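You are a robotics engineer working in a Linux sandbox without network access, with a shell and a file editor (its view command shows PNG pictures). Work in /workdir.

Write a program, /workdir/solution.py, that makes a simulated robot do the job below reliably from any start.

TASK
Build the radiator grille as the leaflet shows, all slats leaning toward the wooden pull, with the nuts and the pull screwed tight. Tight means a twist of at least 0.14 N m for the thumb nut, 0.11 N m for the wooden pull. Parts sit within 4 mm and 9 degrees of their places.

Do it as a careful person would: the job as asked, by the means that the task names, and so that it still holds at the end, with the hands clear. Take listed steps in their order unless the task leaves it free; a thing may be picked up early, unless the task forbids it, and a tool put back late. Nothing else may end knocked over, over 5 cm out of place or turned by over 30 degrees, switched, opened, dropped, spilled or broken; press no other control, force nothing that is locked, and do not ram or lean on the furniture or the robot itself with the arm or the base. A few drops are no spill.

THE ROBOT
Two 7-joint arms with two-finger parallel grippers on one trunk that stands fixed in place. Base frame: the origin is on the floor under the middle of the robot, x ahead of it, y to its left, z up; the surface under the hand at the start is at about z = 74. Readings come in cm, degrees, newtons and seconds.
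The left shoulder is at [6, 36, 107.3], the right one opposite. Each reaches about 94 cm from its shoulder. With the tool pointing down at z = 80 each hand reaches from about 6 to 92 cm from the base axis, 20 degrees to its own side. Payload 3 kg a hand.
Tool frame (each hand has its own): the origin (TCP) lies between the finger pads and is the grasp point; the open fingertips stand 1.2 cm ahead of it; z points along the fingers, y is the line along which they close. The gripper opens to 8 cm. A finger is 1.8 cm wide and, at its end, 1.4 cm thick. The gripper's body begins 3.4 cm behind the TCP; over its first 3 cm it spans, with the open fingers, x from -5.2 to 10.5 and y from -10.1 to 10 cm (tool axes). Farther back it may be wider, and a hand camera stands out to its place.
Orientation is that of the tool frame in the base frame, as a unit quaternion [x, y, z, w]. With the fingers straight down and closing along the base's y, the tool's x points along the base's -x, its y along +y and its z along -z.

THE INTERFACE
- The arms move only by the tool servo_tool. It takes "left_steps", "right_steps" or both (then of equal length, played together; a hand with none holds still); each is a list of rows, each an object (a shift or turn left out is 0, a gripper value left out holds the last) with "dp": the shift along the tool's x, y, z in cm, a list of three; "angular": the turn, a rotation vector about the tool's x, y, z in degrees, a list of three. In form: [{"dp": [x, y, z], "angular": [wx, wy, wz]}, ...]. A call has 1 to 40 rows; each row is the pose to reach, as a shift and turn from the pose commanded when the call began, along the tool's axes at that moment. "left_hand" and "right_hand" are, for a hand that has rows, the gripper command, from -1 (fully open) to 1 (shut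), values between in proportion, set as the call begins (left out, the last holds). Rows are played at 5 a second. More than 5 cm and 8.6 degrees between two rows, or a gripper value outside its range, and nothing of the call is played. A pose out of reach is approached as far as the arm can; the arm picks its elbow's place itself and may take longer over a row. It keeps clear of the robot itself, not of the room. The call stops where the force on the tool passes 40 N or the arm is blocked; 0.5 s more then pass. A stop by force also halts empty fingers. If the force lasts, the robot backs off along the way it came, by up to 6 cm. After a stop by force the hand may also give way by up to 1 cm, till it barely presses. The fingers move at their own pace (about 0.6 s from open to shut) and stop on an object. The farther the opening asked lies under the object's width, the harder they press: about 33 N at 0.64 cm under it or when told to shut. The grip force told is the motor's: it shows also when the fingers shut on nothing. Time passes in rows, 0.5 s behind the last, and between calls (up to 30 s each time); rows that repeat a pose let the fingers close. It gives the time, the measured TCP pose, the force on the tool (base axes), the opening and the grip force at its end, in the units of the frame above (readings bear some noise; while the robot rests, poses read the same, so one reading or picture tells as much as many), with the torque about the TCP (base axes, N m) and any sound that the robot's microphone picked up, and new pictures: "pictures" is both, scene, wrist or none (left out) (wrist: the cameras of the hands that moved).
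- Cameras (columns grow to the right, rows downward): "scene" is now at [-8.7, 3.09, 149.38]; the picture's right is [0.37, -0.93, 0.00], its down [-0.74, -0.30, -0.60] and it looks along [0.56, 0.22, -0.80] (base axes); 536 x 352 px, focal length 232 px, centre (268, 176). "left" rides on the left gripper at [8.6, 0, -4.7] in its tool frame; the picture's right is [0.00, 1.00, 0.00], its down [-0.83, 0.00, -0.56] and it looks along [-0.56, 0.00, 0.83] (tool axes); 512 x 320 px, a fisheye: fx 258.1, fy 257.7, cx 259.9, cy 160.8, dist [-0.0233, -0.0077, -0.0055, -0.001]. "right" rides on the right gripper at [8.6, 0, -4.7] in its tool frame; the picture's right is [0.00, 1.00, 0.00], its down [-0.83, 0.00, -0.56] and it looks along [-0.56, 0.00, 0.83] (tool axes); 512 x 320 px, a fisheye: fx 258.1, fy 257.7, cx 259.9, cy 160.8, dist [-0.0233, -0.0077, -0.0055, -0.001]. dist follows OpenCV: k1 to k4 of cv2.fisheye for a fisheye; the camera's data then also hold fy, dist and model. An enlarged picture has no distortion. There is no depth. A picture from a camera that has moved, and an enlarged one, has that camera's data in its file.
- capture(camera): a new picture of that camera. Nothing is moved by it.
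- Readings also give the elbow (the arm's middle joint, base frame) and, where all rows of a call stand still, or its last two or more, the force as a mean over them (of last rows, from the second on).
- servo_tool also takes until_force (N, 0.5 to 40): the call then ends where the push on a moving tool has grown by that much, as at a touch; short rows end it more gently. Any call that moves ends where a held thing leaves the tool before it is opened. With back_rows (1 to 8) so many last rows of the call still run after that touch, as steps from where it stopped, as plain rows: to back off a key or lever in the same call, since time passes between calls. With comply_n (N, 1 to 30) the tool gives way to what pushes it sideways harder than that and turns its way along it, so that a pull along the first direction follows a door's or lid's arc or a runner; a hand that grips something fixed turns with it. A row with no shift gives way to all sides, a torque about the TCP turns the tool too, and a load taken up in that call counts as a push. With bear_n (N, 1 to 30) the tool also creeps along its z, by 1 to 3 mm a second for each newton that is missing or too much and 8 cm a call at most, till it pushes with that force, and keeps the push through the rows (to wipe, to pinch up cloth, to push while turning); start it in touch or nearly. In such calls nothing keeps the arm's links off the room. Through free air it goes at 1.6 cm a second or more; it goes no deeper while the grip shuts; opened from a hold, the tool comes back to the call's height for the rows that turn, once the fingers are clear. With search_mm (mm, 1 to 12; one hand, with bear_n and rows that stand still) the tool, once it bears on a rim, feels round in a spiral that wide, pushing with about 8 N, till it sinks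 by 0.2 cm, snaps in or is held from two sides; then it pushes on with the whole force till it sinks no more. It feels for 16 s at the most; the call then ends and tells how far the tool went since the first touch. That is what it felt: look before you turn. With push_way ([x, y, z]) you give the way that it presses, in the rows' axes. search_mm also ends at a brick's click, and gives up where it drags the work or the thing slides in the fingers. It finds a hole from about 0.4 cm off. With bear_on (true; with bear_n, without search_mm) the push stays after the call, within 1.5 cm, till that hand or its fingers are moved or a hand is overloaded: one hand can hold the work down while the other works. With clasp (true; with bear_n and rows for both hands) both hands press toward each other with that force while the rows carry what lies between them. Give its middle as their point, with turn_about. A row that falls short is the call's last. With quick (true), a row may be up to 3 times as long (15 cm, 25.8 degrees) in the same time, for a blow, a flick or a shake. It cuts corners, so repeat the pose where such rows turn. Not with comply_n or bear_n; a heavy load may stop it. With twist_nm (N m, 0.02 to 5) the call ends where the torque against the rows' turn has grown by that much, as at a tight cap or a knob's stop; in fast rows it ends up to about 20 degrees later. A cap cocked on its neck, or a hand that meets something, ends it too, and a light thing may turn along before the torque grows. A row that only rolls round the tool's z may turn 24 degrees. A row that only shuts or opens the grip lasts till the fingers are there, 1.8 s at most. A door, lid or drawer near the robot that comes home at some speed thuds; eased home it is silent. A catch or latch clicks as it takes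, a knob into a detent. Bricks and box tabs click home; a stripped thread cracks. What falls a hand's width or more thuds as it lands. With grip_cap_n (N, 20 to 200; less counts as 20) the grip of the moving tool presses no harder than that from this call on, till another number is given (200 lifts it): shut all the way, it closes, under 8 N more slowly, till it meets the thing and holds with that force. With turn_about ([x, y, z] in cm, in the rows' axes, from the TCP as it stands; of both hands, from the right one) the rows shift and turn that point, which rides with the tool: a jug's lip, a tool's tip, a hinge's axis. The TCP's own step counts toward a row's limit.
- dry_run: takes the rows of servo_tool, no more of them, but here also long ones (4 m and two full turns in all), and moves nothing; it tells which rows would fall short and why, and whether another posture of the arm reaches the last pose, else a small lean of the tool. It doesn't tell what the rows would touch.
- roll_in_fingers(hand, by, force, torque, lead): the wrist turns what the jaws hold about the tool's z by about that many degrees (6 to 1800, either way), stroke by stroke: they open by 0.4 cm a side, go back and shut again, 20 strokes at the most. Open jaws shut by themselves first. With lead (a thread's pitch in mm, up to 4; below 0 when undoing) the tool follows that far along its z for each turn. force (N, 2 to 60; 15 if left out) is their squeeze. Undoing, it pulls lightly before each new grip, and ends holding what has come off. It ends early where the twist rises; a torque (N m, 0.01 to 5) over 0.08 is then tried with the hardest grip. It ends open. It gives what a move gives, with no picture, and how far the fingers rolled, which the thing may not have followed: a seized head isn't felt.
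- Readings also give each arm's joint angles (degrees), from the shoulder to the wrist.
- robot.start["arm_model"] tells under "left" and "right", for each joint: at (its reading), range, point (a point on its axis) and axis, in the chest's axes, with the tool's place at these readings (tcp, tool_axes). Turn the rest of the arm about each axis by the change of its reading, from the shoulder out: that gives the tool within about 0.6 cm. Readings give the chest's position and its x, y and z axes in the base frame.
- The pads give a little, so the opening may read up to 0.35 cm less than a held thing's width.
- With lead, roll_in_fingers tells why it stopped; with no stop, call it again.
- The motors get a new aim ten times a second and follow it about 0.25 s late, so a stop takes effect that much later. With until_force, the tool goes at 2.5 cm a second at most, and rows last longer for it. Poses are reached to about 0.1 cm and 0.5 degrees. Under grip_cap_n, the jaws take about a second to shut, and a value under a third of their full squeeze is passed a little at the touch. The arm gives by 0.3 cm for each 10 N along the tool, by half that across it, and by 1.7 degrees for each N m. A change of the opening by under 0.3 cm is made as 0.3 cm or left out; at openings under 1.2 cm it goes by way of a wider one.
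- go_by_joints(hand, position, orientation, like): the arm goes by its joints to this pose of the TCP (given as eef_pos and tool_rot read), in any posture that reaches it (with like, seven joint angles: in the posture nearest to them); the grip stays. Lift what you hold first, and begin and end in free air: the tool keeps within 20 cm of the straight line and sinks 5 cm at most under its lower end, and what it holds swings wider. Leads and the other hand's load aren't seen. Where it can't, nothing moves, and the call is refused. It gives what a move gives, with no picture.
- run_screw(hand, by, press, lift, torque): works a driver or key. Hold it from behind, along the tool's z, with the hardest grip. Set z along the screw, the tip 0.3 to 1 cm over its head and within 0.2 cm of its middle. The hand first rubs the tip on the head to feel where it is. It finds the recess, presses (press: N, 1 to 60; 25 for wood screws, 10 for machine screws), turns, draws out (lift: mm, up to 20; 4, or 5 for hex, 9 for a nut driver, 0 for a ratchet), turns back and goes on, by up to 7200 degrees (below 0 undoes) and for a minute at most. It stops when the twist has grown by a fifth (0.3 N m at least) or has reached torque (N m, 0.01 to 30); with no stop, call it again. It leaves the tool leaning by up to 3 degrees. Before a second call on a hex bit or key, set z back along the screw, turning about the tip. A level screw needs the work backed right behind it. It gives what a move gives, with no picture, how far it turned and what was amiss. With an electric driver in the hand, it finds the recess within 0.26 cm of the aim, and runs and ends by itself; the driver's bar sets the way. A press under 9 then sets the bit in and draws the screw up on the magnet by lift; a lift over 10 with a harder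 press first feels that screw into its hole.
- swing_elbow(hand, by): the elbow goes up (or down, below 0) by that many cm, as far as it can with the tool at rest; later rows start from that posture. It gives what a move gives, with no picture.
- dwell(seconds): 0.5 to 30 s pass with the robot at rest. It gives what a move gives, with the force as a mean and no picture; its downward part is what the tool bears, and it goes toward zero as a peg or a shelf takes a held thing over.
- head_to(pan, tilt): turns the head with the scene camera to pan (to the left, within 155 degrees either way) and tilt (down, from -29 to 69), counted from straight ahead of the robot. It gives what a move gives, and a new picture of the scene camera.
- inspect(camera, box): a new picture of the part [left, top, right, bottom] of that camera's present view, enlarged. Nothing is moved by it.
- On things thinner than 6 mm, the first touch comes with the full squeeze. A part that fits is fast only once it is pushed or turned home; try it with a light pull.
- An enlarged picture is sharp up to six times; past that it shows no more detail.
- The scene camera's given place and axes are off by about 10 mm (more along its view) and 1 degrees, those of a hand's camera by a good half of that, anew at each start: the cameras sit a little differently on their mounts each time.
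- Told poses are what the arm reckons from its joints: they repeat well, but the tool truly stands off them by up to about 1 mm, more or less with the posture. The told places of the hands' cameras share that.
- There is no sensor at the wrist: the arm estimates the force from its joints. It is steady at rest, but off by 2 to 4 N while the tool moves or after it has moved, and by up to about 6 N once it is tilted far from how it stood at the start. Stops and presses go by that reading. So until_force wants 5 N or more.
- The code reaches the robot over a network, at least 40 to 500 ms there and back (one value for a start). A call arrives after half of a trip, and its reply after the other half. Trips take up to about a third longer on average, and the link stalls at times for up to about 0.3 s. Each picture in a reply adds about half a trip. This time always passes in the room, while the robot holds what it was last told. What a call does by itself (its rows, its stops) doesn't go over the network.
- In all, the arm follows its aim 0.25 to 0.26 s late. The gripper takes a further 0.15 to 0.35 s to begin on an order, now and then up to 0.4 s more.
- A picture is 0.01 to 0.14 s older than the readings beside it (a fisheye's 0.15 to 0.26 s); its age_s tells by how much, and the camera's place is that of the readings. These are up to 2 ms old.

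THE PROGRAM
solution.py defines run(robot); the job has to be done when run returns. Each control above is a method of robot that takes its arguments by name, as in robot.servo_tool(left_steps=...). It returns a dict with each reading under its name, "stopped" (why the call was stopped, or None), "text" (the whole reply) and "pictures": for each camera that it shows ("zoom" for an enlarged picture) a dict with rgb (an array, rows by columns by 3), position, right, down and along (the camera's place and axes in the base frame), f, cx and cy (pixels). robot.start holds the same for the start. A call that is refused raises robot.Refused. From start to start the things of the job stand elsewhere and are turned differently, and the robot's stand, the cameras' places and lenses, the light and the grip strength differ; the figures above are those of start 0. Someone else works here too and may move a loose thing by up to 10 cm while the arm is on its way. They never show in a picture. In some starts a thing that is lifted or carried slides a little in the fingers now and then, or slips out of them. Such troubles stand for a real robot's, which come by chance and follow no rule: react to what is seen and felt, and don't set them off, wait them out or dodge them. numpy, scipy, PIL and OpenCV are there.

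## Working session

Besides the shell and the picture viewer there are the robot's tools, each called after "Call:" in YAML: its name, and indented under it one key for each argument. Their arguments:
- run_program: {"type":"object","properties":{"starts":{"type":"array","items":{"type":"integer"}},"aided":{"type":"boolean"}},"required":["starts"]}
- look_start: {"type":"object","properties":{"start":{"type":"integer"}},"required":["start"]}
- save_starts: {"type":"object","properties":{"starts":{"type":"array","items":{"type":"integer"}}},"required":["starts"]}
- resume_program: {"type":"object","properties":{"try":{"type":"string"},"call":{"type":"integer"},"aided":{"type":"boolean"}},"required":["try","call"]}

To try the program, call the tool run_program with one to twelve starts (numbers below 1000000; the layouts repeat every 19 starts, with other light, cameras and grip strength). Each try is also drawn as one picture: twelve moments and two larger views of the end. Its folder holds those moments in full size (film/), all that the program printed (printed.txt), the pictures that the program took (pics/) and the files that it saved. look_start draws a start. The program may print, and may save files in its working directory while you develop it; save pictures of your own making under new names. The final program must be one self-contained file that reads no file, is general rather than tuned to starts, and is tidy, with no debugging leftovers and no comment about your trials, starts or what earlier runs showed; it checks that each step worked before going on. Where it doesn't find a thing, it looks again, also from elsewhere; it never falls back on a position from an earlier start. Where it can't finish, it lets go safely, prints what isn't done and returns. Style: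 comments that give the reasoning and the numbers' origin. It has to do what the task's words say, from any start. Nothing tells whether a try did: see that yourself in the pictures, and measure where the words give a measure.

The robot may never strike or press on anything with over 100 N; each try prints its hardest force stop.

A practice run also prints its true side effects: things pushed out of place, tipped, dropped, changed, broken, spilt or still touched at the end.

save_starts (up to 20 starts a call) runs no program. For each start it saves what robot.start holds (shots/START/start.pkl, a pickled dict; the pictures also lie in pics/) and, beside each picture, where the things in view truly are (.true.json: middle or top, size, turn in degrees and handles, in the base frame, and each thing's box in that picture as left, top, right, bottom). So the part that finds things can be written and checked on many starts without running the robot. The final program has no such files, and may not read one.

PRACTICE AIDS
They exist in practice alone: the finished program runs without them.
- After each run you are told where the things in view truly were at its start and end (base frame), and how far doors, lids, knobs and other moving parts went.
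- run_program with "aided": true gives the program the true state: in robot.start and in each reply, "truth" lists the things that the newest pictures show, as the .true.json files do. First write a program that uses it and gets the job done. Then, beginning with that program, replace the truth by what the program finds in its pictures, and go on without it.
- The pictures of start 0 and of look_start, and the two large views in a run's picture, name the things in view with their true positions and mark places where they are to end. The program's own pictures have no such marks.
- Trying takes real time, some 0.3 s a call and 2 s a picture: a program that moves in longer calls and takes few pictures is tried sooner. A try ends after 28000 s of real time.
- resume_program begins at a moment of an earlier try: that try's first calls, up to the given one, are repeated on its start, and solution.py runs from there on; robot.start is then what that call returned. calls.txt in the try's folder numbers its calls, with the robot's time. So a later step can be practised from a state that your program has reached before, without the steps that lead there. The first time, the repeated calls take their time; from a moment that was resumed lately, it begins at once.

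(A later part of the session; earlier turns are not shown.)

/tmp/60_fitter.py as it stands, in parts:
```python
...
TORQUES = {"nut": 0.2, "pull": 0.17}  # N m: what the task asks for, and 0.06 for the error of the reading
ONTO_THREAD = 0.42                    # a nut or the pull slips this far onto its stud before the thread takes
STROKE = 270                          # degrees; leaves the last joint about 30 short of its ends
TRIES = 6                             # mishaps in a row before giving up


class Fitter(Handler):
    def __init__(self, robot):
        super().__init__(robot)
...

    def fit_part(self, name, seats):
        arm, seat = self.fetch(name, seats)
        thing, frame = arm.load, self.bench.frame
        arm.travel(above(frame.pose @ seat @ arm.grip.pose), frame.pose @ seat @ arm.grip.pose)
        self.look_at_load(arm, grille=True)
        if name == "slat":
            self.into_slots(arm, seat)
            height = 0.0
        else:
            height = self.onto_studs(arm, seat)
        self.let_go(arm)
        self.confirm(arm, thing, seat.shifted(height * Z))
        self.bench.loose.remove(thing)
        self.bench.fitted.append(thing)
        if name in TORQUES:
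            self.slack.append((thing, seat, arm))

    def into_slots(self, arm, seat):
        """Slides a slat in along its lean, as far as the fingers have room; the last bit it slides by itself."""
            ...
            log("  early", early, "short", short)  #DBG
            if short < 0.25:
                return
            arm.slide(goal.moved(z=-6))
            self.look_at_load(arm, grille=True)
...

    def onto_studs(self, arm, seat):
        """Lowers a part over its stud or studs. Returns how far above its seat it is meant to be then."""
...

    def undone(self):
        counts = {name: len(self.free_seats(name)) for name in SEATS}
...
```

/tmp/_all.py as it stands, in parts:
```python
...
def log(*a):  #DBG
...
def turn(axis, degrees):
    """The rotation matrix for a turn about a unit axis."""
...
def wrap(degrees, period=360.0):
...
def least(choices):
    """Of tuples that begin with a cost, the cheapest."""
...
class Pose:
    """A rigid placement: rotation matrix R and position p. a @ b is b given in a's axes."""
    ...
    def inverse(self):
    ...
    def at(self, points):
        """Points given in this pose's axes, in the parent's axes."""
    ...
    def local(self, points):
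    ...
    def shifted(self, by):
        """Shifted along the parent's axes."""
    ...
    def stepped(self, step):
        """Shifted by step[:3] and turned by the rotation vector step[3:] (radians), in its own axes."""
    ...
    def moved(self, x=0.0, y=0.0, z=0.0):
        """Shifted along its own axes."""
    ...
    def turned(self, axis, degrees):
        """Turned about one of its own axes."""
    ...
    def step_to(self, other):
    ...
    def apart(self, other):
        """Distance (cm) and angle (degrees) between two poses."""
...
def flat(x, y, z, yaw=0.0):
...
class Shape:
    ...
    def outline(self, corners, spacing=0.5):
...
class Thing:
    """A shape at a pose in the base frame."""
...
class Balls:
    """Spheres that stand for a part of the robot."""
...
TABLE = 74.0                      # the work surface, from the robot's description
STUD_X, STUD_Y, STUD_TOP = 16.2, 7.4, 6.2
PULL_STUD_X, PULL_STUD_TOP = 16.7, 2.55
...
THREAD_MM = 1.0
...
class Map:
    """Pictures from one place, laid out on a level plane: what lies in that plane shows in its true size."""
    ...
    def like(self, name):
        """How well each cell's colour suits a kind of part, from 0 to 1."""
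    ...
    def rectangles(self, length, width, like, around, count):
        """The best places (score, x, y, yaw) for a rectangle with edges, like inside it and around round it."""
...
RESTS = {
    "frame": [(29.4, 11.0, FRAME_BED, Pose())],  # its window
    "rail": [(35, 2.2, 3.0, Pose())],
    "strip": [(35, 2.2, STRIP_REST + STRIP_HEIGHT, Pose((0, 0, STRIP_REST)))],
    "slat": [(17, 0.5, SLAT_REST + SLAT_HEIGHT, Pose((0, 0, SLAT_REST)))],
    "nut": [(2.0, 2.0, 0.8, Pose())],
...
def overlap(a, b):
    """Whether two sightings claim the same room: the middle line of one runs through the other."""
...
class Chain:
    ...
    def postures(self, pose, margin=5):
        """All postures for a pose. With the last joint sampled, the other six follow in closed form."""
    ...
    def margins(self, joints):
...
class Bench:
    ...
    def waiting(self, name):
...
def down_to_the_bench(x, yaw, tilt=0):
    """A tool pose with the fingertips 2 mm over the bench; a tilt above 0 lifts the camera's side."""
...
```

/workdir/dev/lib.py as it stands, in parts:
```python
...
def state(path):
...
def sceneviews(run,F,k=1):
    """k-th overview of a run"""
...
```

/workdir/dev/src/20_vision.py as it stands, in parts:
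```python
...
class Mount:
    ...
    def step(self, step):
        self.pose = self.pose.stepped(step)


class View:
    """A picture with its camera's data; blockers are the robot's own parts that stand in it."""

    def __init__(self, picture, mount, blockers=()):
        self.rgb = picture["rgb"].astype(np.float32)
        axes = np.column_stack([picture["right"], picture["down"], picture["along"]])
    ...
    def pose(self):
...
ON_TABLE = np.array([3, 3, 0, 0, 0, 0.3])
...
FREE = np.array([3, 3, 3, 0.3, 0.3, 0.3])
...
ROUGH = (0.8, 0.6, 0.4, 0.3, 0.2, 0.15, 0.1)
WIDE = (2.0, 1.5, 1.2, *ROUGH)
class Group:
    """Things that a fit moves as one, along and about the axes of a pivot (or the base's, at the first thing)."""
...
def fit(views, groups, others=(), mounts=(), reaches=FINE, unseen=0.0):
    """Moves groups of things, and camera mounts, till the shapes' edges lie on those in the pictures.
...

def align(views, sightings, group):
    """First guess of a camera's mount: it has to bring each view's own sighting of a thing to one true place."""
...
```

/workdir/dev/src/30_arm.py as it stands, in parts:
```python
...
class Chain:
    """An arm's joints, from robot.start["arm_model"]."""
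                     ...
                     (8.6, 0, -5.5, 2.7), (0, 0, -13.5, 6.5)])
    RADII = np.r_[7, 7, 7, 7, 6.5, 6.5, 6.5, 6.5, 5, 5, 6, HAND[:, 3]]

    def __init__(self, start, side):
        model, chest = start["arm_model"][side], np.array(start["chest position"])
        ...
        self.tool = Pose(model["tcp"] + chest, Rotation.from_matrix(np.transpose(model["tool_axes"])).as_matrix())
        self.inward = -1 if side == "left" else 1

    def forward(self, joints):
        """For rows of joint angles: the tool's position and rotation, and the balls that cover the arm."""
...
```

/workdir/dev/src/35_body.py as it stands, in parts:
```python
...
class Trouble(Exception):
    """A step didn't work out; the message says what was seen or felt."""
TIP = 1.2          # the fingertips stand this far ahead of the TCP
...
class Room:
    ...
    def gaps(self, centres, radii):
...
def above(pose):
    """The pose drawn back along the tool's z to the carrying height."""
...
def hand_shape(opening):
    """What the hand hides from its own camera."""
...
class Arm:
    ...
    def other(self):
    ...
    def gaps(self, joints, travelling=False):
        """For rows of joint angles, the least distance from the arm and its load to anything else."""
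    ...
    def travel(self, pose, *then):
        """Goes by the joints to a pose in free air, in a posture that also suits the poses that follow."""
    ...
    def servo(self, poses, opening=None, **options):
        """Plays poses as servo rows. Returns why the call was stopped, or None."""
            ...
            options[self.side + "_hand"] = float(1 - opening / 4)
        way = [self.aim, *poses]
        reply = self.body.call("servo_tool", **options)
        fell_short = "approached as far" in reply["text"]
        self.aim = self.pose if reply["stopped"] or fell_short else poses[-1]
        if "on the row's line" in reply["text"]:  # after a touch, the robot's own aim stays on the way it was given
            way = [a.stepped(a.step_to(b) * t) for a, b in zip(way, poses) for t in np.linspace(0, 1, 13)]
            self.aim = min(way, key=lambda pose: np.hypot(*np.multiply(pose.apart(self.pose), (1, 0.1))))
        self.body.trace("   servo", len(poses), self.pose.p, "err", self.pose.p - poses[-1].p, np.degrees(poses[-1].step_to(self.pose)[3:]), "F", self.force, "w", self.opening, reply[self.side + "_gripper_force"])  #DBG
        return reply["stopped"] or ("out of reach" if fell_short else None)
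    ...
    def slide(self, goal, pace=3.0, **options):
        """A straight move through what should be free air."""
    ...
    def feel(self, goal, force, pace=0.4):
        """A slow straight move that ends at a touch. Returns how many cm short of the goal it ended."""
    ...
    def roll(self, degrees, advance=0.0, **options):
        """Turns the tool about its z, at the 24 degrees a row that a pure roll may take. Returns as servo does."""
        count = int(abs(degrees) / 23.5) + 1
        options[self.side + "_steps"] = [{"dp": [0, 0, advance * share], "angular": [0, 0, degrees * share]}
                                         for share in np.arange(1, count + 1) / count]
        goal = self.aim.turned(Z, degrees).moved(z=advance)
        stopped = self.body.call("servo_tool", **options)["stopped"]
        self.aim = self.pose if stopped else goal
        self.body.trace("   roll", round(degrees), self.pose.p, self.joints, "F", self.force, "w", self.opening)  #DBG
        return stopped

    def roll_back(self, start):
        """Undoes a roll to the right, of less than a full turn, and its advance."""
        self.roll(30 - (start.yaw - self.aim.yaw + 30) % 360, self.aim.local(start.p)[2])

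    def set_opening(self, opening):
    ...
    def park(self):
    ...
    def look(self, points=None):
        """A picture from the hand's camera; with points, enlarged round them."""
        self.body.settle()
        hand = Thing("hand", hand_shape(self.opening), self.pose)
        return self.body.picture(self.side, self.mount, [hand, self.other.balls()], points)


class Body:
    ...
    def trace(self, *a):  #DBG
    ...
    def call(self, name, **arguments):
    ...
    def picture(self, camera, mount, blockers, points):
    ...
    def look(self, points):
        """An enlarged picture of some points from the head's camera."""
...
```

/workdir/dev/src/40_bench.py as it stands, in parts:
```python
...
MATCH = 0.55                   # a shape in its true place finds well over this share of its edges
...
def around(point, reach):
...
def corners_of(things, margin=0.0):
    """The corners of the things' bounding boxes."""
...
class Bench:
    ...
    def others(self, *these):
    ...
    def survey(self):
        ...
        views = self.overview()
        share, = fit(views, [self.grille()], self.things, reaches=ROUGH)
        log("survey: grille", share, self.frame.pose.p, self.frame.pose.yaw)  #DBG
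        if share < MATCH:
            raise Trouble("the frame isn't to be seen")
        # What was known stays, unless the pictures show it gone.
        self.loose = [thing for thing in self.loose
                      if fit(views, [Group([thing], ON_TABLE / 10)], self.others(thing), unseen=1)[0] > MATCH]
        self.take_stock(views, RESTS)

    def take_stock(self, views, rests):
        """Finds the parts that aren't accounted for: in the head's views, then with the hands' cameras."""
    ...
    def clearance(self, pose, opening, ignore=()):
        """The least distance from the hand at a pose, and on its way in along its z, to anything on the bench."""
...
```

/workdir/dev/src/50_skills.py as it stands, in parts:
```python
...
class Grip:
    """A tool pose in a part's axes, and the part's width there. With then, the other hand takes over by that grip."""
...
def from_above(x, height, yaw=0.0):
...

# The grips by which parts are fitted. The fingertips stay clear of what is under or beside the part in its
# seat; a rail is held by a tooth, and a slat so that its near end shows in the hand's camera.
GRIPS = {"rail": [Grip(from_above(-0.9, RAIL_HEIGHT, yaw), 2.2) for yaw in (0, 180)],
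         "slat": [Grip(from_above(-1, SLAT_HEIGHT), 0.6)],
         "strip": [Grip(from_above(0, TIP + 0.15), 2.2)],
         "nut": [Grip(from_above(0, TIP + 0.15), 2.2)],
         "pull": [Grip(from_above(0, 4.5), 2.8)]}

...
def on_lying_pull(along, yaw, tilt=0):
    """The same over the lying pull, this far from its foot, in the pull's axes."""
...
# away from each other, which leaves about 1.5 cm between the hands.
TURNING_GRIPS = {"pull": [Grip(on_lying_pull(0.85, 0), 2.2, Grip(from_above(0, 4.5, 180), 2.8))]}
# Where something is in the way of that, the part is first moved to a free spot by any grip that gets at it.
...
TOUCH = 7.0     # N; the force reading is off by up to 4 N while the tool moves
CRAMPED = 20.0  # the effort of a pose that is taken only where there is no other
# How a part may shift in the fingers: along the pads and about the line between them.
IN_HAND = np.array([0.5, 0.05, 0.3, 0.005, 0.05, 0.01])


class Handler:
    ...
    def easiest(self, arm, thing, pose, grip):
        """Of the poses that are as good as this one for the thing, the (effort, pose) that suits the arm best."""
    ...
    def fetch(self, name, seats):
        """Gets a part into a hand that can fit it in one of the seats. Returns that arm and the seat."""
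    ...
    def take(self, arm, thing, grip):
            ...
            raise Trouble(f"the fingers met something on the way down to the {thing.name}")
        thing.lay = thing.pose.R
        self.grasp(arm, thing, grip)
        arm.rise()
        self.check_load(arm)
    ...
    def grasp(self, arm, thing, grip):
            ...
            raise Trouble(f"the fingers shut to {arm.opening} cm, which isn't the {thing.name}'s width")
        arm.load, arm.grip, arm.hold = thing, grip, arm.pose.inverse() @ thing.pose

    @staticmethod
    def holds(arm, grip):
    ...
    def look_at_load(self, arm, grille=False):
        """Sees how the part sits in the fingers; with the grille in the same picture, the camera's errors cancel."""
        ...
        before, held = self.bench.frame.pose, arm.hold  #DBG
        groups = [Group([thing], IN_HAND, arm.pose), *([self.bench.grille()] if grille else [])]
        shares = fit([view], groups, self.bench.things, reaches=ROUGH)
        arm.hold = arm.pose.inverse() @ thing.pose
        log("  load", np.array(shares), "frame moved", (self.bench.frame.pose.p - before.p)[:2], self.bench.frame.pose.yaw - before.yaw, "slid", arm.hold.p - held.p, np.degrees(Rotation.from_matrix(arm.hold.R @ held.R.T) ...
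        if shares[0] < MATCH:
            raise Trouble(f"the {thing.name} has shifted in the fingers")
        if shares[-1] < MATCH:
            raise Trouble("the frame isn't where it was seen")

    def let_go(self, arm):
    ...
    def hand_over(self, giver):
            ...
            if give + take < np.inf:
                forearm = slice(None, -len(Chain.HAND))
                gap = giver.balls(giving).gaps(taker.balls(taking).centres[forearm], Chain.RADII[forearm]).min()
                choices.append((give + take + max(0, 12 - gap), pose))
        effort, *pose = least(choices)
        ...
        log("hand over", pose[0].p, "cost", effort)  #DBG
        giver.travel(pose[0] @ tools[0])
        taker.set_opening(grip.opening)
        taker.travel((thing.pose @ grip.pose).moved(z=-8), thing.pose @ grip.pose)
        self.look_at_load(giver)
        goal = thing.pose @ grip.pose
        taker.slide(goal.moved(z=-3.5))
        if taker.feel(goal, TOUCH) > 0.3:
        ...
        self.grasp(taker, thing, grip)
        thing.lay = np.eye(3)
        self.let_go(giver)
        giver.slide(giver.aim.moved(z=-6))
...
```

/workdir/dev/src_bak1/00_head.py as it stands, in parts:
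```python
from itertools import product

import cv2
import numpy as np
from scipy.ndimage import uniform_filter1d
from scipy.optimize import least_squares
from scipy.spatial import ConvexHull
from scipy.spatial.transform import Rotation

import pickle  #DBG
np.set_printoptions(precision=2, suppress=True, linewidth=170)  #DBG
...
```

```bash
cd /workdir/dev; cp -r src src_bak2; python3 - <<'E'
from sub import sub
# ---- arm
sub('30_arm.py','''        self.inward = -1 if side == "left" else 1
''','''        self.inward = -1 if side == "left" else 1
        self.roll_sense = np.sign(self.axes[6] @ self.tool.R[:, 2])  # the arms mirror each other
''')
sub('35_body.py','''        way = [self.aim, *poses]
        reply = self.body.call("servo_tool", **options)
        fell_short = "approached as far" in reply["text"]
        self.aim = self.pose if reply["stopped"] or fell_short else poses[-1]
        if "on the row's line" in reply["text"]:  # after a touch, the robot's own aim stays on the way it was given
            way = [a.stepped(a.step_to(b) * t) for a, b in zip(way, poses) for t in np.linspace(0, 1, 13)]
            self.aim = min(way, key=lambda pose: np.hypot(*np.multiply(pose.apart(self.pose), (1, 0.1))))
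''','''        start, way = self.aim, steps[-1][:3]
        reply = self.body.call("servo_tool", **options)
        fell_short = "approached as far" in reply["text"]
        self.aim = self.pose if reply["stopped"] or fell_short else poses[-1]
        if "on the row's line" in reply["text"]:  # after a touch, the robot's own aim stays on the line it was given
            self.aim = start.stepped(steps[-1] * (start.local(self.pose.p) @ way) / (way @ way))
''')
sub('35_body.py','''        """Turns the tool about its z, at the 24 degrees a row that a pure roll may take. Returns as servo does."""
        count = int(abs(degrees) / 23.5) + 1
        options[self.side + "_steps"] = [{"dp": [0, 0, advance * share], "angular": [0, 0, degrees * share]}
                                         for share in np.arange(1, count + 1) / count]
        goal = self.aim.turned(Z, degrees).moved(z=advance)
        stopped = self.body.call("servo_tool", **options)["stopped"]
        self.aim = self.pose if stopped else goal
        self.body.trace("   roll", round(degrees), self.pose.p, self.joints, "F", self.force, "w", self.opening)  #DBG
        return stopped

    def roll_back(self, start):
        """Undoes a roll to the right, of less than a full turn, and its advance."""
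        self.roll(30 - (start.yaw - self.aim.yaw + 30) % 360, self.aim.local(start.p)[2])
''','''        """Turns the tool about its z by under half a turn, at the 24 degrees a row that a pure roll may take."""
        count = int(abs(degrees) / 23.5) + 1
        shares = np.arange(1, count + 1) / count
        stopped = self.servo([self.aim.turned(Z, degrees * s).moved(z=advance * s) for s in shares], **options)
        self.body.trace("   roll", round(degrees), self.joints)  #DBG
        if stopped:
            raise Trouble(stopped)

    def roll_to(self, goal):
        """Rolls back to a pose on the tool's axis."""
        step = self.aim.step_to(goal)
        self.roll(np.degrees(step[5]), step[2])
''')
sub('35_body.py','''        hand = Thing("hand", hand_shape(self.opening), self.pose)
        return self.body.picture(self.side, self.mount, [hand, self.other.balls()], points)
''','''        hands = [Thing("hand", hand_shape(arm.opening), arm.pose) for arm in self.body.arms]
        balls = self.other.balls()
        forearm = Balls(balls.centres[Chain.ARM], balls.radii[Chain.ARM])
        return self.body.picture(self.side, self.mount, [*hands, forearm], points)
''')
sub('30_arm.py','''    RADII = np.r_[7, 7, 7, 7, 6.5, 6.5, 6.5, 6.5, 5, 5, 6, HAND[:, 3]]
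''','''    RADII = np.r_[7, 7, 7, 7, 6.5, 6.5, 6.5, 6.5, 5, 5, 6, HAND[:, 3]]
    ARM, ELBOW = slice(0, 11), slice(3, 8)  # which of the balls cover what
''')
# ---- vision: restarts
sub('20_vision.py','''def align(views''','''def best_fit(views, thing, guesses, spread, others, pivot=None):
    """Fits a thing from several guesses, the likeliest first, and leaves it at the best. Returns its share."""
    results = []
    for thing.pose in guesses:
        share, = fit(views, [Group([thing], spread, pivot)], others, reaches=ROUGH)
        results.append((-share - (0 if results else 0.02), share, thing.pose))
        if share > 0.97:
            break
    _, share, thing.pose = least(results)
    return share


def align(views''')
# ---- bench
sub('40_bench.py','''        share, = fit(views, [self.grille()], self.things, reaches=ROUGH)
        log("survey: grille", share, self.frame.pose.p, self.frame.pose.yaw)  #DBG
        if share < MATCH:
            raise Trouble("the frame isn't to be seen")
        # What was known stays, unless the pictures show it gone.
        self.loose = [thing for thing in self.loose
                      if fit(views, [Group([thing], ON_TABLE / 10)], self.others(thing), unseen=1)[0] > MATCH]
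        self.take_stock(views, RESTS)
''','''        self.find_grille(views)
        # What was known stays, unless the pictures show it gone.
        self.loose = [thing for thing in self.loose if overlap(thing, self.frame)
                      or fit(views, [Group([thing], ON_TABLE / 10)], self.others(thing), unseen=1)[0] > MATCH]
        self.take_stock(views, RESTS)

    def find_grille(self, views):
        """It is where it was, or else at one of the red-brown outlines of its size round there."""
        grille, before = self.grille(), self.frame.pose
        plan = Map(views, TABLE + 2, around(before.p, 36))
        outlines = plan.rectangles(37, 20, cv2.dilate(plan.like("frame"), np.ones((45, 45))), plan.bare, 6)
        for x, y, yaw in [(*before.p[:2], before.yaw), *(outline[1:] for outline in outlines)]:
            grille.put(flat(x, y, TABLE, wrap(yaw - before.yaw, 180)))
            share, = fit(views, [grille], reaches=WIDE)
            log("survey: grille", share, self.frame.pose.p, self.frame.pose.yaw)  #DBG
            if share > 0.7:
                return
        grille.put(Pose(before.p))
        raise Trouble("the frame isn't to be seen")
''')
sub('20_vision.py','''        self.pose = self.pose.stepped(step)
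        for thing, place in zip(self.things, self.places):
            thing.pose = self.pose @ place
''','''        self.pose = self.pose.stepped(step)
        for thing, place in zip(self.things, self.places):
            thing.pose = self.pose @ place

    def put(self, pose):
        self.pose = self.anchor = pose
        self.step(np.zeros(6))
''')
# ---- skills
sub('50_skills.py','''# The grips by which parts are fitted. The fingertips stay clear of what is under or beside the part in its
# seat; a rail is held by a tooth, and a slat so that its near end shows in the hand's camera.''','''# The grips by which parts are fitted. The fingertips stay clear of what is under or beside the part in its
# seat. A rail is held by a tooth; slat and strip so that an end shows in the hand's camera, and a slide with it.''')
sub('50_skills.py','''"strip": [Grip(from_above(0, TIP + 0.15), 2.2)],''','''"strip": [Grip(from_above(-9, TIP + 0.15), 2.2)],''')
sub('50_skills.py','''# How a part may shift in the fingers: along the pads and about the line between them.
IN_HAND = np.array([0.5, 0.05, 0.3, 0.005, 0.05, 0.01])
''','''# A part shifts along the pads and turns about the line between them. Across them it only seems to, by the
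# camera's own error, which then applies to the frame in the same picture too.
IN_HAND = np.array([0.5, 0.3, 0.3, 0.005, 0.05, 0.01])
SLIDES = [Pose(), *(Pose((x, 0, z), turn(Y, tilt)) for x, z, tilt in product((-0.25, 0.25), (-0.2, 0.2), (-3, 3)))]
''')
sub('50_skills.py','''        thing.lay = thing.pose.R
        self.grasp(arm, thing, grip)
''','''        self.grasp(arm, thing, grip)
''')
sub('50_skills.py','''        arm.load, arm.grip, arm.hold = thing, grip, arm.pose.inverse() @ thing.pose
''','''        arm.load, arm.grip, arm.hold = thing, grip, arm.pose.inverse() @ thing.pose
        thing.lay = np.eye(3) if grip in GRIPS[thing.name] else thing.pose.R  # how it can be put down again
''')
sub('50_skills.py','''        groups = [Group([thing], IN_HAND, arm.pose), *([self.bench.grille()] if grille else [])]
        shares = fit([view], groups, self.bench.things, reaches=ROUGH)
        arm.hold = arm.pose.inverse() @ thing.pose
        log("  load", np.array(shares), "frame''','''        share = best_fit([view], thing, [arm.pose @ slide @ arm.hold for slide in SLIDES], IN_HAND, [], arm.pose)
        if share < MATCH:
            raise Trouble(f"the {thing.name} has shifted in the fingers")
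        arm.hold = arm.pose.inverse() @ thing.pose
        shares = fit([view], [self.bench.grille()], self.bench.things, reaches=ROUGH) if grille else [1]
        log("  load", share, shares[0], "frame''')
sub('50_skills.py','''        if shares[0] < MATCH:
            raise Trouble(f"the {thing.name} has shifted in the fingers")
        if shares[-1] < MATCH:
''','''        if shares[0] < MATCH:
''')
sub('50_skills.py','''                forearm = slice(None, -len(Chain.HAND))
                gap = giver.balls(giving).gaps(taker.balls(taking).centres[forearm], Chain.RADII[forearm]).min()
''','''                gap = giver.balls(giving).gaps(taker.balls(taking).centres[Chain.ARM], Chain.RADII[Chain.ARM]).min()
''')
sub('50_skills.py','''        giver.travel(pose[0] @ tools[0])
        taker.set_opening(grip.opening)
        taker.travel((thing.pose @ grip.pose).moved(z=-8), thing.pose @ grip.pose)
        self.look_at_load(giver)
        goal = thing.pose @ grip.pose
''','''        giver.travel(pose[0] @ tools[0])
        taker.set_opening(grip.opening)
        taker.travel((thing.pose @ grip.pose).moved(z=-8), thing.pose @ grip.pose)
        self.look_at_load(giver)
        goal = thing.pose @ grip.pose
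''')
sub('50_skills.py','''        thing.lay = np.eye(3)
        self.let_go(giver)''','''        self.let_go(giver)''')
sub('50_skills.py','''TURNING_GRIPS = {"pull": [Grip(on_lying_pull(0.85, 0), 2.2, Grip(from_above(0, 4.5, 180), 2.8))]}''',
'''TURNING_GRIPS = {"pull": [Grip(on_lying_pull(0.85, 0), 2.2, *GRIPS["pull"])]}''')
sub('50_skills.py','''"pull": [Grip(from_above(0, 4.5), 2.8)]}''','''"pull": [Grip(from_above(0, 4.5, 180), 2.8)]}''')
# ---- fitter
s=open('src/60_fitter.py').read()
a=s.index('    def fit_part'); b=s.index('    def into_slots')
s=s[:a]+'''    def fit_part(self, name, seats):
        arm, seat = self.fetch(name, seats)
        thing, frame = arm.load, self.bench.frame
        arm.travel(above(frame.pose @ seat @ arm.grip.pose), frame.pose @ seat @ arm.grip.pose)
        self.look_at_load(arm, grille=True)
        put = self.into_slots if name == "slat" else self.onto_thread if name in TORQUES else self.over_studs
        height = put(arm, seat)
        self.let_go(arm)
        self.confirm(arm, thing, seat.shifted(height * Z))
        self.bench.loose.remove(thing)
        self.bench.fitted.append(thing)
        if name in TORQUES:
            self.slack.append((thing, seat, arm))

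'''+s[b:]
s=s.replace('''            if short < 0.25:
                return
''','''            if short < 0.25:
                return 0.0
''')
a=s.index('    def onto_studs'); b=s.index('    def undone')
s=s[:a]+'''    def over_studs(self, arm, seat):
        """Lowers a rail or a strip over its two studs."""
        frame, bar, tip = self.bench.frame, arm.load, STUD_TOP - seat.p[2]
        for nudge in NUDGES:
            goal = frame.pose @ seat @ nudge @ arm.hold.inverse()
            arm.slide(goal.shifted((tip + 0.6) * Z))
            arm.feel(goal.shifted((tip - 0.8) * Z), TOUCH, 0.2)
            # An end that misses its stud tips the bar in the fingers with too little force to be felt, and
            # farther down the other end would jam. So there is a look when it is just on.
            self.look_at_load(arm)
            ends = bar.pose.at([(STUD_X, 0, 0), (-STUD_X, 0, 0)])[:, 2] - TABLE - STUD_TOP
            log("  ends", ends, arm.force)  #DBG
            if ends.max() < -0.35:
                break
            arm.slide(arm.aim.shifted(3 * Z), 1.0)
            self.look_at_load(arm, grille=True)
        else:
            raise Trouble(f"the {bar.name} doesn't go onto its studs")
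        for _ in range(4):
            short = arm.feel(goal.shifted(0.1 * Z), TOUCH, 0.3)
            log("  short", short, arm.force)  #DBG
            if short < 0.5:
                break
            # It rubs. Shrinking circles leave the frame with its studs in the middle of the holes.
            self.spiral(arm, np.linspace(0.25, 0.05, 16))
        return 0.0

    def onto_thread(self, arm, seat):
        """Sets a nut or the pull on its stud. Returns how far above its seat it is then."""
        name = arm.load.name
        tip = (PULL_STUD_TOP if name == "pull" else STUD_TOP) - seat.p[2]
        goal = self.bench.frame.pose @ seat.shifted((tip - ONTO_THREAD) * Z) @ arm.hold.inverse()
        arm.slide(goal.shifted(Z))
        for reach in 0.2, 0.3, 0.4, 0.5:
            arm.feel(goal.shifted(-0.4 * Z), TOUCH, 0.15)
            short = arm.pose.p[2] - goal.p[2]
            log("  short", short, arm.force)  #DBG
            # Heights are known to about a millimetre, so in doubt it feels round for the hole once.
            if short < (0.08 if reach == 0.2 else ONTO_THREAD / 2):
                return tip - ONTO_THREAD
            self.spiral(arm, np.r_[np.linspace(0.08, reach, 16), np.linspace(reach, 0.05, 8)], press=0.15)
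        raise Trouble(f"the {name} doesn't go onto its stud")

    @staticmethod
    def spiral(arm, radii, press=0.0):
        """Circles about the tool's axis, 8 rows a round. The arm gives 0.15 cm for a press of 5 N."""
        middle, angles = arm.aim, np.arange(len(radii)) * np.pi / 4
        arm.servo([*(middle.moved(r * np.cos(a), r * np.sin(a), press) for r, a in zip(radii, angles)), middle])

    def confirm(self, arm, thing, seat):
        """Looks whether a part that has been let go is in its seat, well within the 4 mm and 9 degrees allowed."""
        bench = self.bench
        arm.slide(above(arm.aim).moved(x=2))
        thing.pose = bench.frame.pose @ seat
        view = arm.look(corners_of([thing], 5) if thing.name in TORQUES else None)
        fit([view], [Group([*bench.grille(thing).things, thing], ON_TABLE)], bench.things, reaches=ROUGH)
        place = bench.frame.pose @ seat
        share, = fit([view], [Group([thing], FREE / 10)], bench.others(thing))
        if share < 0.75:  # it may have stuck on its way in, at one end or both
            stuck = [place.moved(z=up).turned(Y, tilt) for up in (0.6, 1.3, 2.2) for tilt in (0, -4, 4)]
            share = best_fit([view], thing, [thing.pose, *stuck], FREE / 5, bench.others(thing))
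        distance, angle = place.apart(thing.pose)
        log("  confirm", share, bench.frame.pose.local(thing.pose.p) - seat.p, angle)  #DBG
        if share < MATCH and thing in bench.loose:
            bench.loose.remove(thing)
        if share < MATCH or distance > 0.3 or angle > 6:
            raise Trouble(f"the {thing.name} doesn't sit in its place")

    def plan_strokes(self, arm, goal, opening):
        """The tool's pose in the middle of the widest stroke that there is room for, and that stroke's angle."""
        joints, cost = arm.plan([above(goal), goal])
        if cost == np.inf:
            raise Trouble(f"the {arm.side} hand can't reach {goal.p.round()}")
        # The servo shares a roll among the joints, which swings the elbow by about 0.08 cm a degree.
        elbow_room = self.body.room.gaps(arm.balls(joints).centres[Chain.ELBOW], Chain.RADII[Chain.ELBOW]).min()
        widest = np.clip(2 * (elbow_room - 2) / 0.08, 60, STROKE) // 10
        # Turns that leave the last joint 40 degrees short of its ends, the middle of its range first.
        turns = arm.chain.roll_sense * (arm.chain.limits[6].mean() - joints[6]) + np.arange(-120, 121, 10)
        low_things = self.bench.others(*self.body.room.leaflets)
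        free = np.array([self.bench.clearance(goal.turned(Z, angle), opening, low_things) > 0.3 for angle in turns])
        for steps in range(int(widest), 2, -1):
            for first in sorted(range(len(turns) - steps), key=lambda k: abs(2 * k + steps - len(turns))):
                middle = goal.turned(Z, turns[first] + 5 * steps)
                if free[first:first + steps + 1].all() and arm.plan([above(middle), middle])[1] < np.inf:
                    return middle, 10.0 * steps
        raise Trouble("there is no room to turn the hand")

    def tighten(self):
        """Spins a nut or the pull down in long strokes, and has the robot feel its way through the last turn."""
        (thing, seat, arm), = self.slack
        frame, (grip,) = self.bench.frame, GRIPS[thing.name]
        # The pads are long enough for the whole way down, so every stroke starts at the same height.
        goal = (self.easiest(arm, thing, frame.pose @ seat, grip)[1] @ grip.pose).shifted(0.1 * Z)
        middle, stroke = self.plan_strokes(arm, goal, grip.opening + 0.5)
        arm.other.park()
        arm.travel(above(middle), middle)
        arm.set_opening(grip.opening)
        arm.slide(middle.moved(z=-3))
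        if arm.feel(middle, TOUCH) > 0.3:
            raise Trouble(f"the fingers met something on the way down to the {thing.name}")
        start, pitch = middle.turned(Z, -stroke / 2), THREAD_MM / 10
        turns = (frame.pose.local(thing.pose.p)[2] - seat.p[2]) / pitch
        log("  turns", turns, "stroke", stroke, self.body.clock)  #DBG
        for _ in range(int((min(turns, 6) - 1) * 360 / stroke)):
            arm.roll_to(start)
            arm.set_opening(0)
            if not self.holds(arm, grip):
                raise Trouble(f"the fingers shut to {arm.opening} cm, which isn't the {thing.name}'s width")
            arm.roll(stroke, pitch * stroke / 360)
            thing.pose = thing.pose.moved(z=-pitch * stroke / 360)
            arm.set_opening(grip.opening)
        for _ in range(int(8 * 360 / stroke)):
            arm.roll_to(start)
            arm.slide(start)
            reply = self.body.call("roll_in_fingers", hand=arm.side, by=stroke, force=15,
                                   torque=TORQUES[thing.name], lead=THREAD_MM)
            arm.aim = arm.pose
            self.body.trace("   rolled", arm.pose.p, arm.joints, reply["stopped"])  #DBG
            if "rose to the torque" in reply["text"]:
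                break
            if reply["stopped"]:
                raise Trouble(reply["stopped"])
        else:
            raise Trouble(f"the {thing.name} doesn't get tight")
        arm.grip = grip
        self.let_go(arm)
        self.confirm(arm, thing, seat)
        self.slack.clear()

'''+s[b:]
s=s.replace('''STROKE = 270                          # degrees; leaves the last joint about 30 short of its ends
''','''STROKE = 170                          # degrees that the hand turns before it takes a new grip
''')
s=s.replace('''TRIES = 6                             # mishaps in a row before giving up
''','''TRIES = 6                             # mishaps in a row before giving up
# Where a bar is tried when it misses its studs: by most of a hole's play, along, across and about its middle.
NUDGES = [flat(x, y, 0, yaw) for x, y, yaw in ((0, 0, 0), (0, 0, 0.5), (0, 0, -0.5), (0.15, 0, 0), (-0.15, 0, 0),
                                               (0, 0.15, 0), (0, -0.15, 0))]
''')
open('src/60_fitter.py','w').write(s)
E
python3 build.py && grep -n "groupby\|roll_back\|wiggle" src/*.py
```

```text
src/00_head.py:3:from itertools import groupby, islice, product
```

```bash
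cd /workdir/dev; python3 - <<'E'
from sub import sub
sub('00_head.py','groupby, ','')
sub('35_body.py','/ (way @ way))','/ (way @ way + 1e-9))')
sub('20_vision.py','''    for thing.pose in guesses:
        share,''','''    for guess in guesses:
        thing.pose = guess
        share,''')
E
./r <<'E'
import time
for run in ('025_start2','025_start10'):
    F=state(sorted(glob.glob(f'/workdir/runs/{run}/t*.pkl'),key=lambda f:int(f.split('/t')[-1][:-4]))[-6 if run=='025_start10' else 1])
    V=sceneviews(run,F,-1); t=time.time(); os.chdir('/tmp'); open('log.txt','w')
    try: F.bench.find_grille(V)
    except Trouble as e: print(e)
    print(open('log.txt').read(),time.time()-t)
for a in F.body.arms: print(a.side,np.sign(a.chain.axes[6]@a.chain.tool.R[:,2]))
E
./r <<'E'
F=state('/workdir/out/bench19.pkl'); B=F.bench
nut=max(B.waiting('nut'),key=lambda t:t.pose.p[0]); print(nut.pose.p,[(l.pose.p,l.pose.yaw) for l in F.body.room.leaflets])
res=[]
for a in F.body.arms:
  for yaw,tilt,lean in product(range(0,360,10),(-35,-20,0,20,35,45,55),(-20,-10,0,10,20)):
    tool=flat(*nut.pose.p)@down_to_the_bench(0,yaw,tilt).turned(X,lean).shifted(3*abs(np.sin(np.radians(lean)))*Z)
    room=B.clearance(tool,3,[nut])
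    if room<-0.3: continue
    J=a.chain.postures(tool)
    if len(J): res.append((abs(lean),-a.gaps(J).max(),a.side,yaw,tilt,lean,round(room,2),round(a.plan([above(tool),tool])[1],1),a.chain.margins(J).min(1).max().round()))
for r in sorted(res)[:25]: print(r)
E
```

```text
the frame isn't to be seen
survey: grille 0.2 [52.203 21.282 74.   ] -94.56
survey: grille 0.48 [46.833 37.448 74.   ] -94.15
survey: grille 0.5 [50.005 56.116 74.   ] -94.56
survey: grille 0.32 [56.89  32.537 74.   ] -165.48
survey: grille 0.45 [77.817 20.258 74.   ] -89.79
 6.489557981491089
the frame isn't to be seen
survey: grille 0.1 [56.278 10.959 74.   ] -80.53
survey: grille 0.62 [46.241  8.089 74.   ] -100.19
survey: grille 0.24 [ 45.022 -14.439  74.   ] 0.21
survey: grille 0.11 [55.022 -1.488 74.   ] -84.58
 2.4397830963134766
left -1.0
right 1.0
[85.269  3.205 74.   ] [(array([ 74.522, -44.06 ,  74.   ]), np.float64(-0.021515367203389698)), (array([73.759, 28.044, 74.   ]), np.float64(2.2594124473722452))]
(10, np.float64(-0.5968053427506561), 'right', 250, 55, -10, np.float64(0.62), np.float64(9.3), np.float64(10.0))
(20, np.float64(-1.2665754829623808), 'right', 260, 55, -20, np.float64(0.35), np.float64(7.3), np.float64(12.0))
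(20, np.float64(-1.1316434179540096), 'right', 210, 55, 20, np.float64(-0.02), np.float64(7.6), np.float64(13.0))
(20, np.float64(-0.7497732963804111), 'right', 250, 55, -20, np.float64(-0.06), np.float64(8.9), np.float64(12.0))
```

```bash
cd /workdir/dev; ls; wc -l src/*.py; cat build.py; nproc; free -g
```

```text
_snip.py
base.py
build.py
cal1.py
cal2.py
cal3.py
cal4.py
cal5.py
feas.py
kin.py
lib.py
loadbench.py
loadfit.py
m1.py
m2.py
mont.py
ortho.py
r
shapefit.py
src
src_bak1
src_bak2
sub.py
sv.py
svtest.py
t1.py
t2.py
t3.py
t4.py
t5.py
t6.py
t7.py
tile.py
truth.py
    16 src/00_head.py
   197 src/10_geometry.py
   153 src/15_parts.py
   233 src/20_vision.py
   193 src/25_find.py
    85 src/30_arm.py
   295 src/35_body.py
   217 src/40_bench.py
   261 src/50_skills.py
   252 src/60_fitter.py
    20 src/90_debug.py
  1922 total
import sys,glob,re
# build.py [extra.py] : src + optional test main;  --final strips the debug lines
final='--final' in sys.argv; extra=[a for a in sys.argv[1:] if not a.startswith('--')]
src=''.join(open(f).read() for f in sorted(glob.glob('/workdir/dev/src/*.py')))
for f in extra: src+='\n\n'+open(f).read()
if final: src=''.join(l for l in src.splitlines(True) if not l.rstrip().endswith('#DBG'))
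open('/workdir/solution.py','w').write(src.rstrip()+'\n')
compile(src,'solution.py','exec')
2
               total        used        free      shared  buff/cache   available
Mem:               3           0           3           0           0           3
Swap:              0           0           0
```

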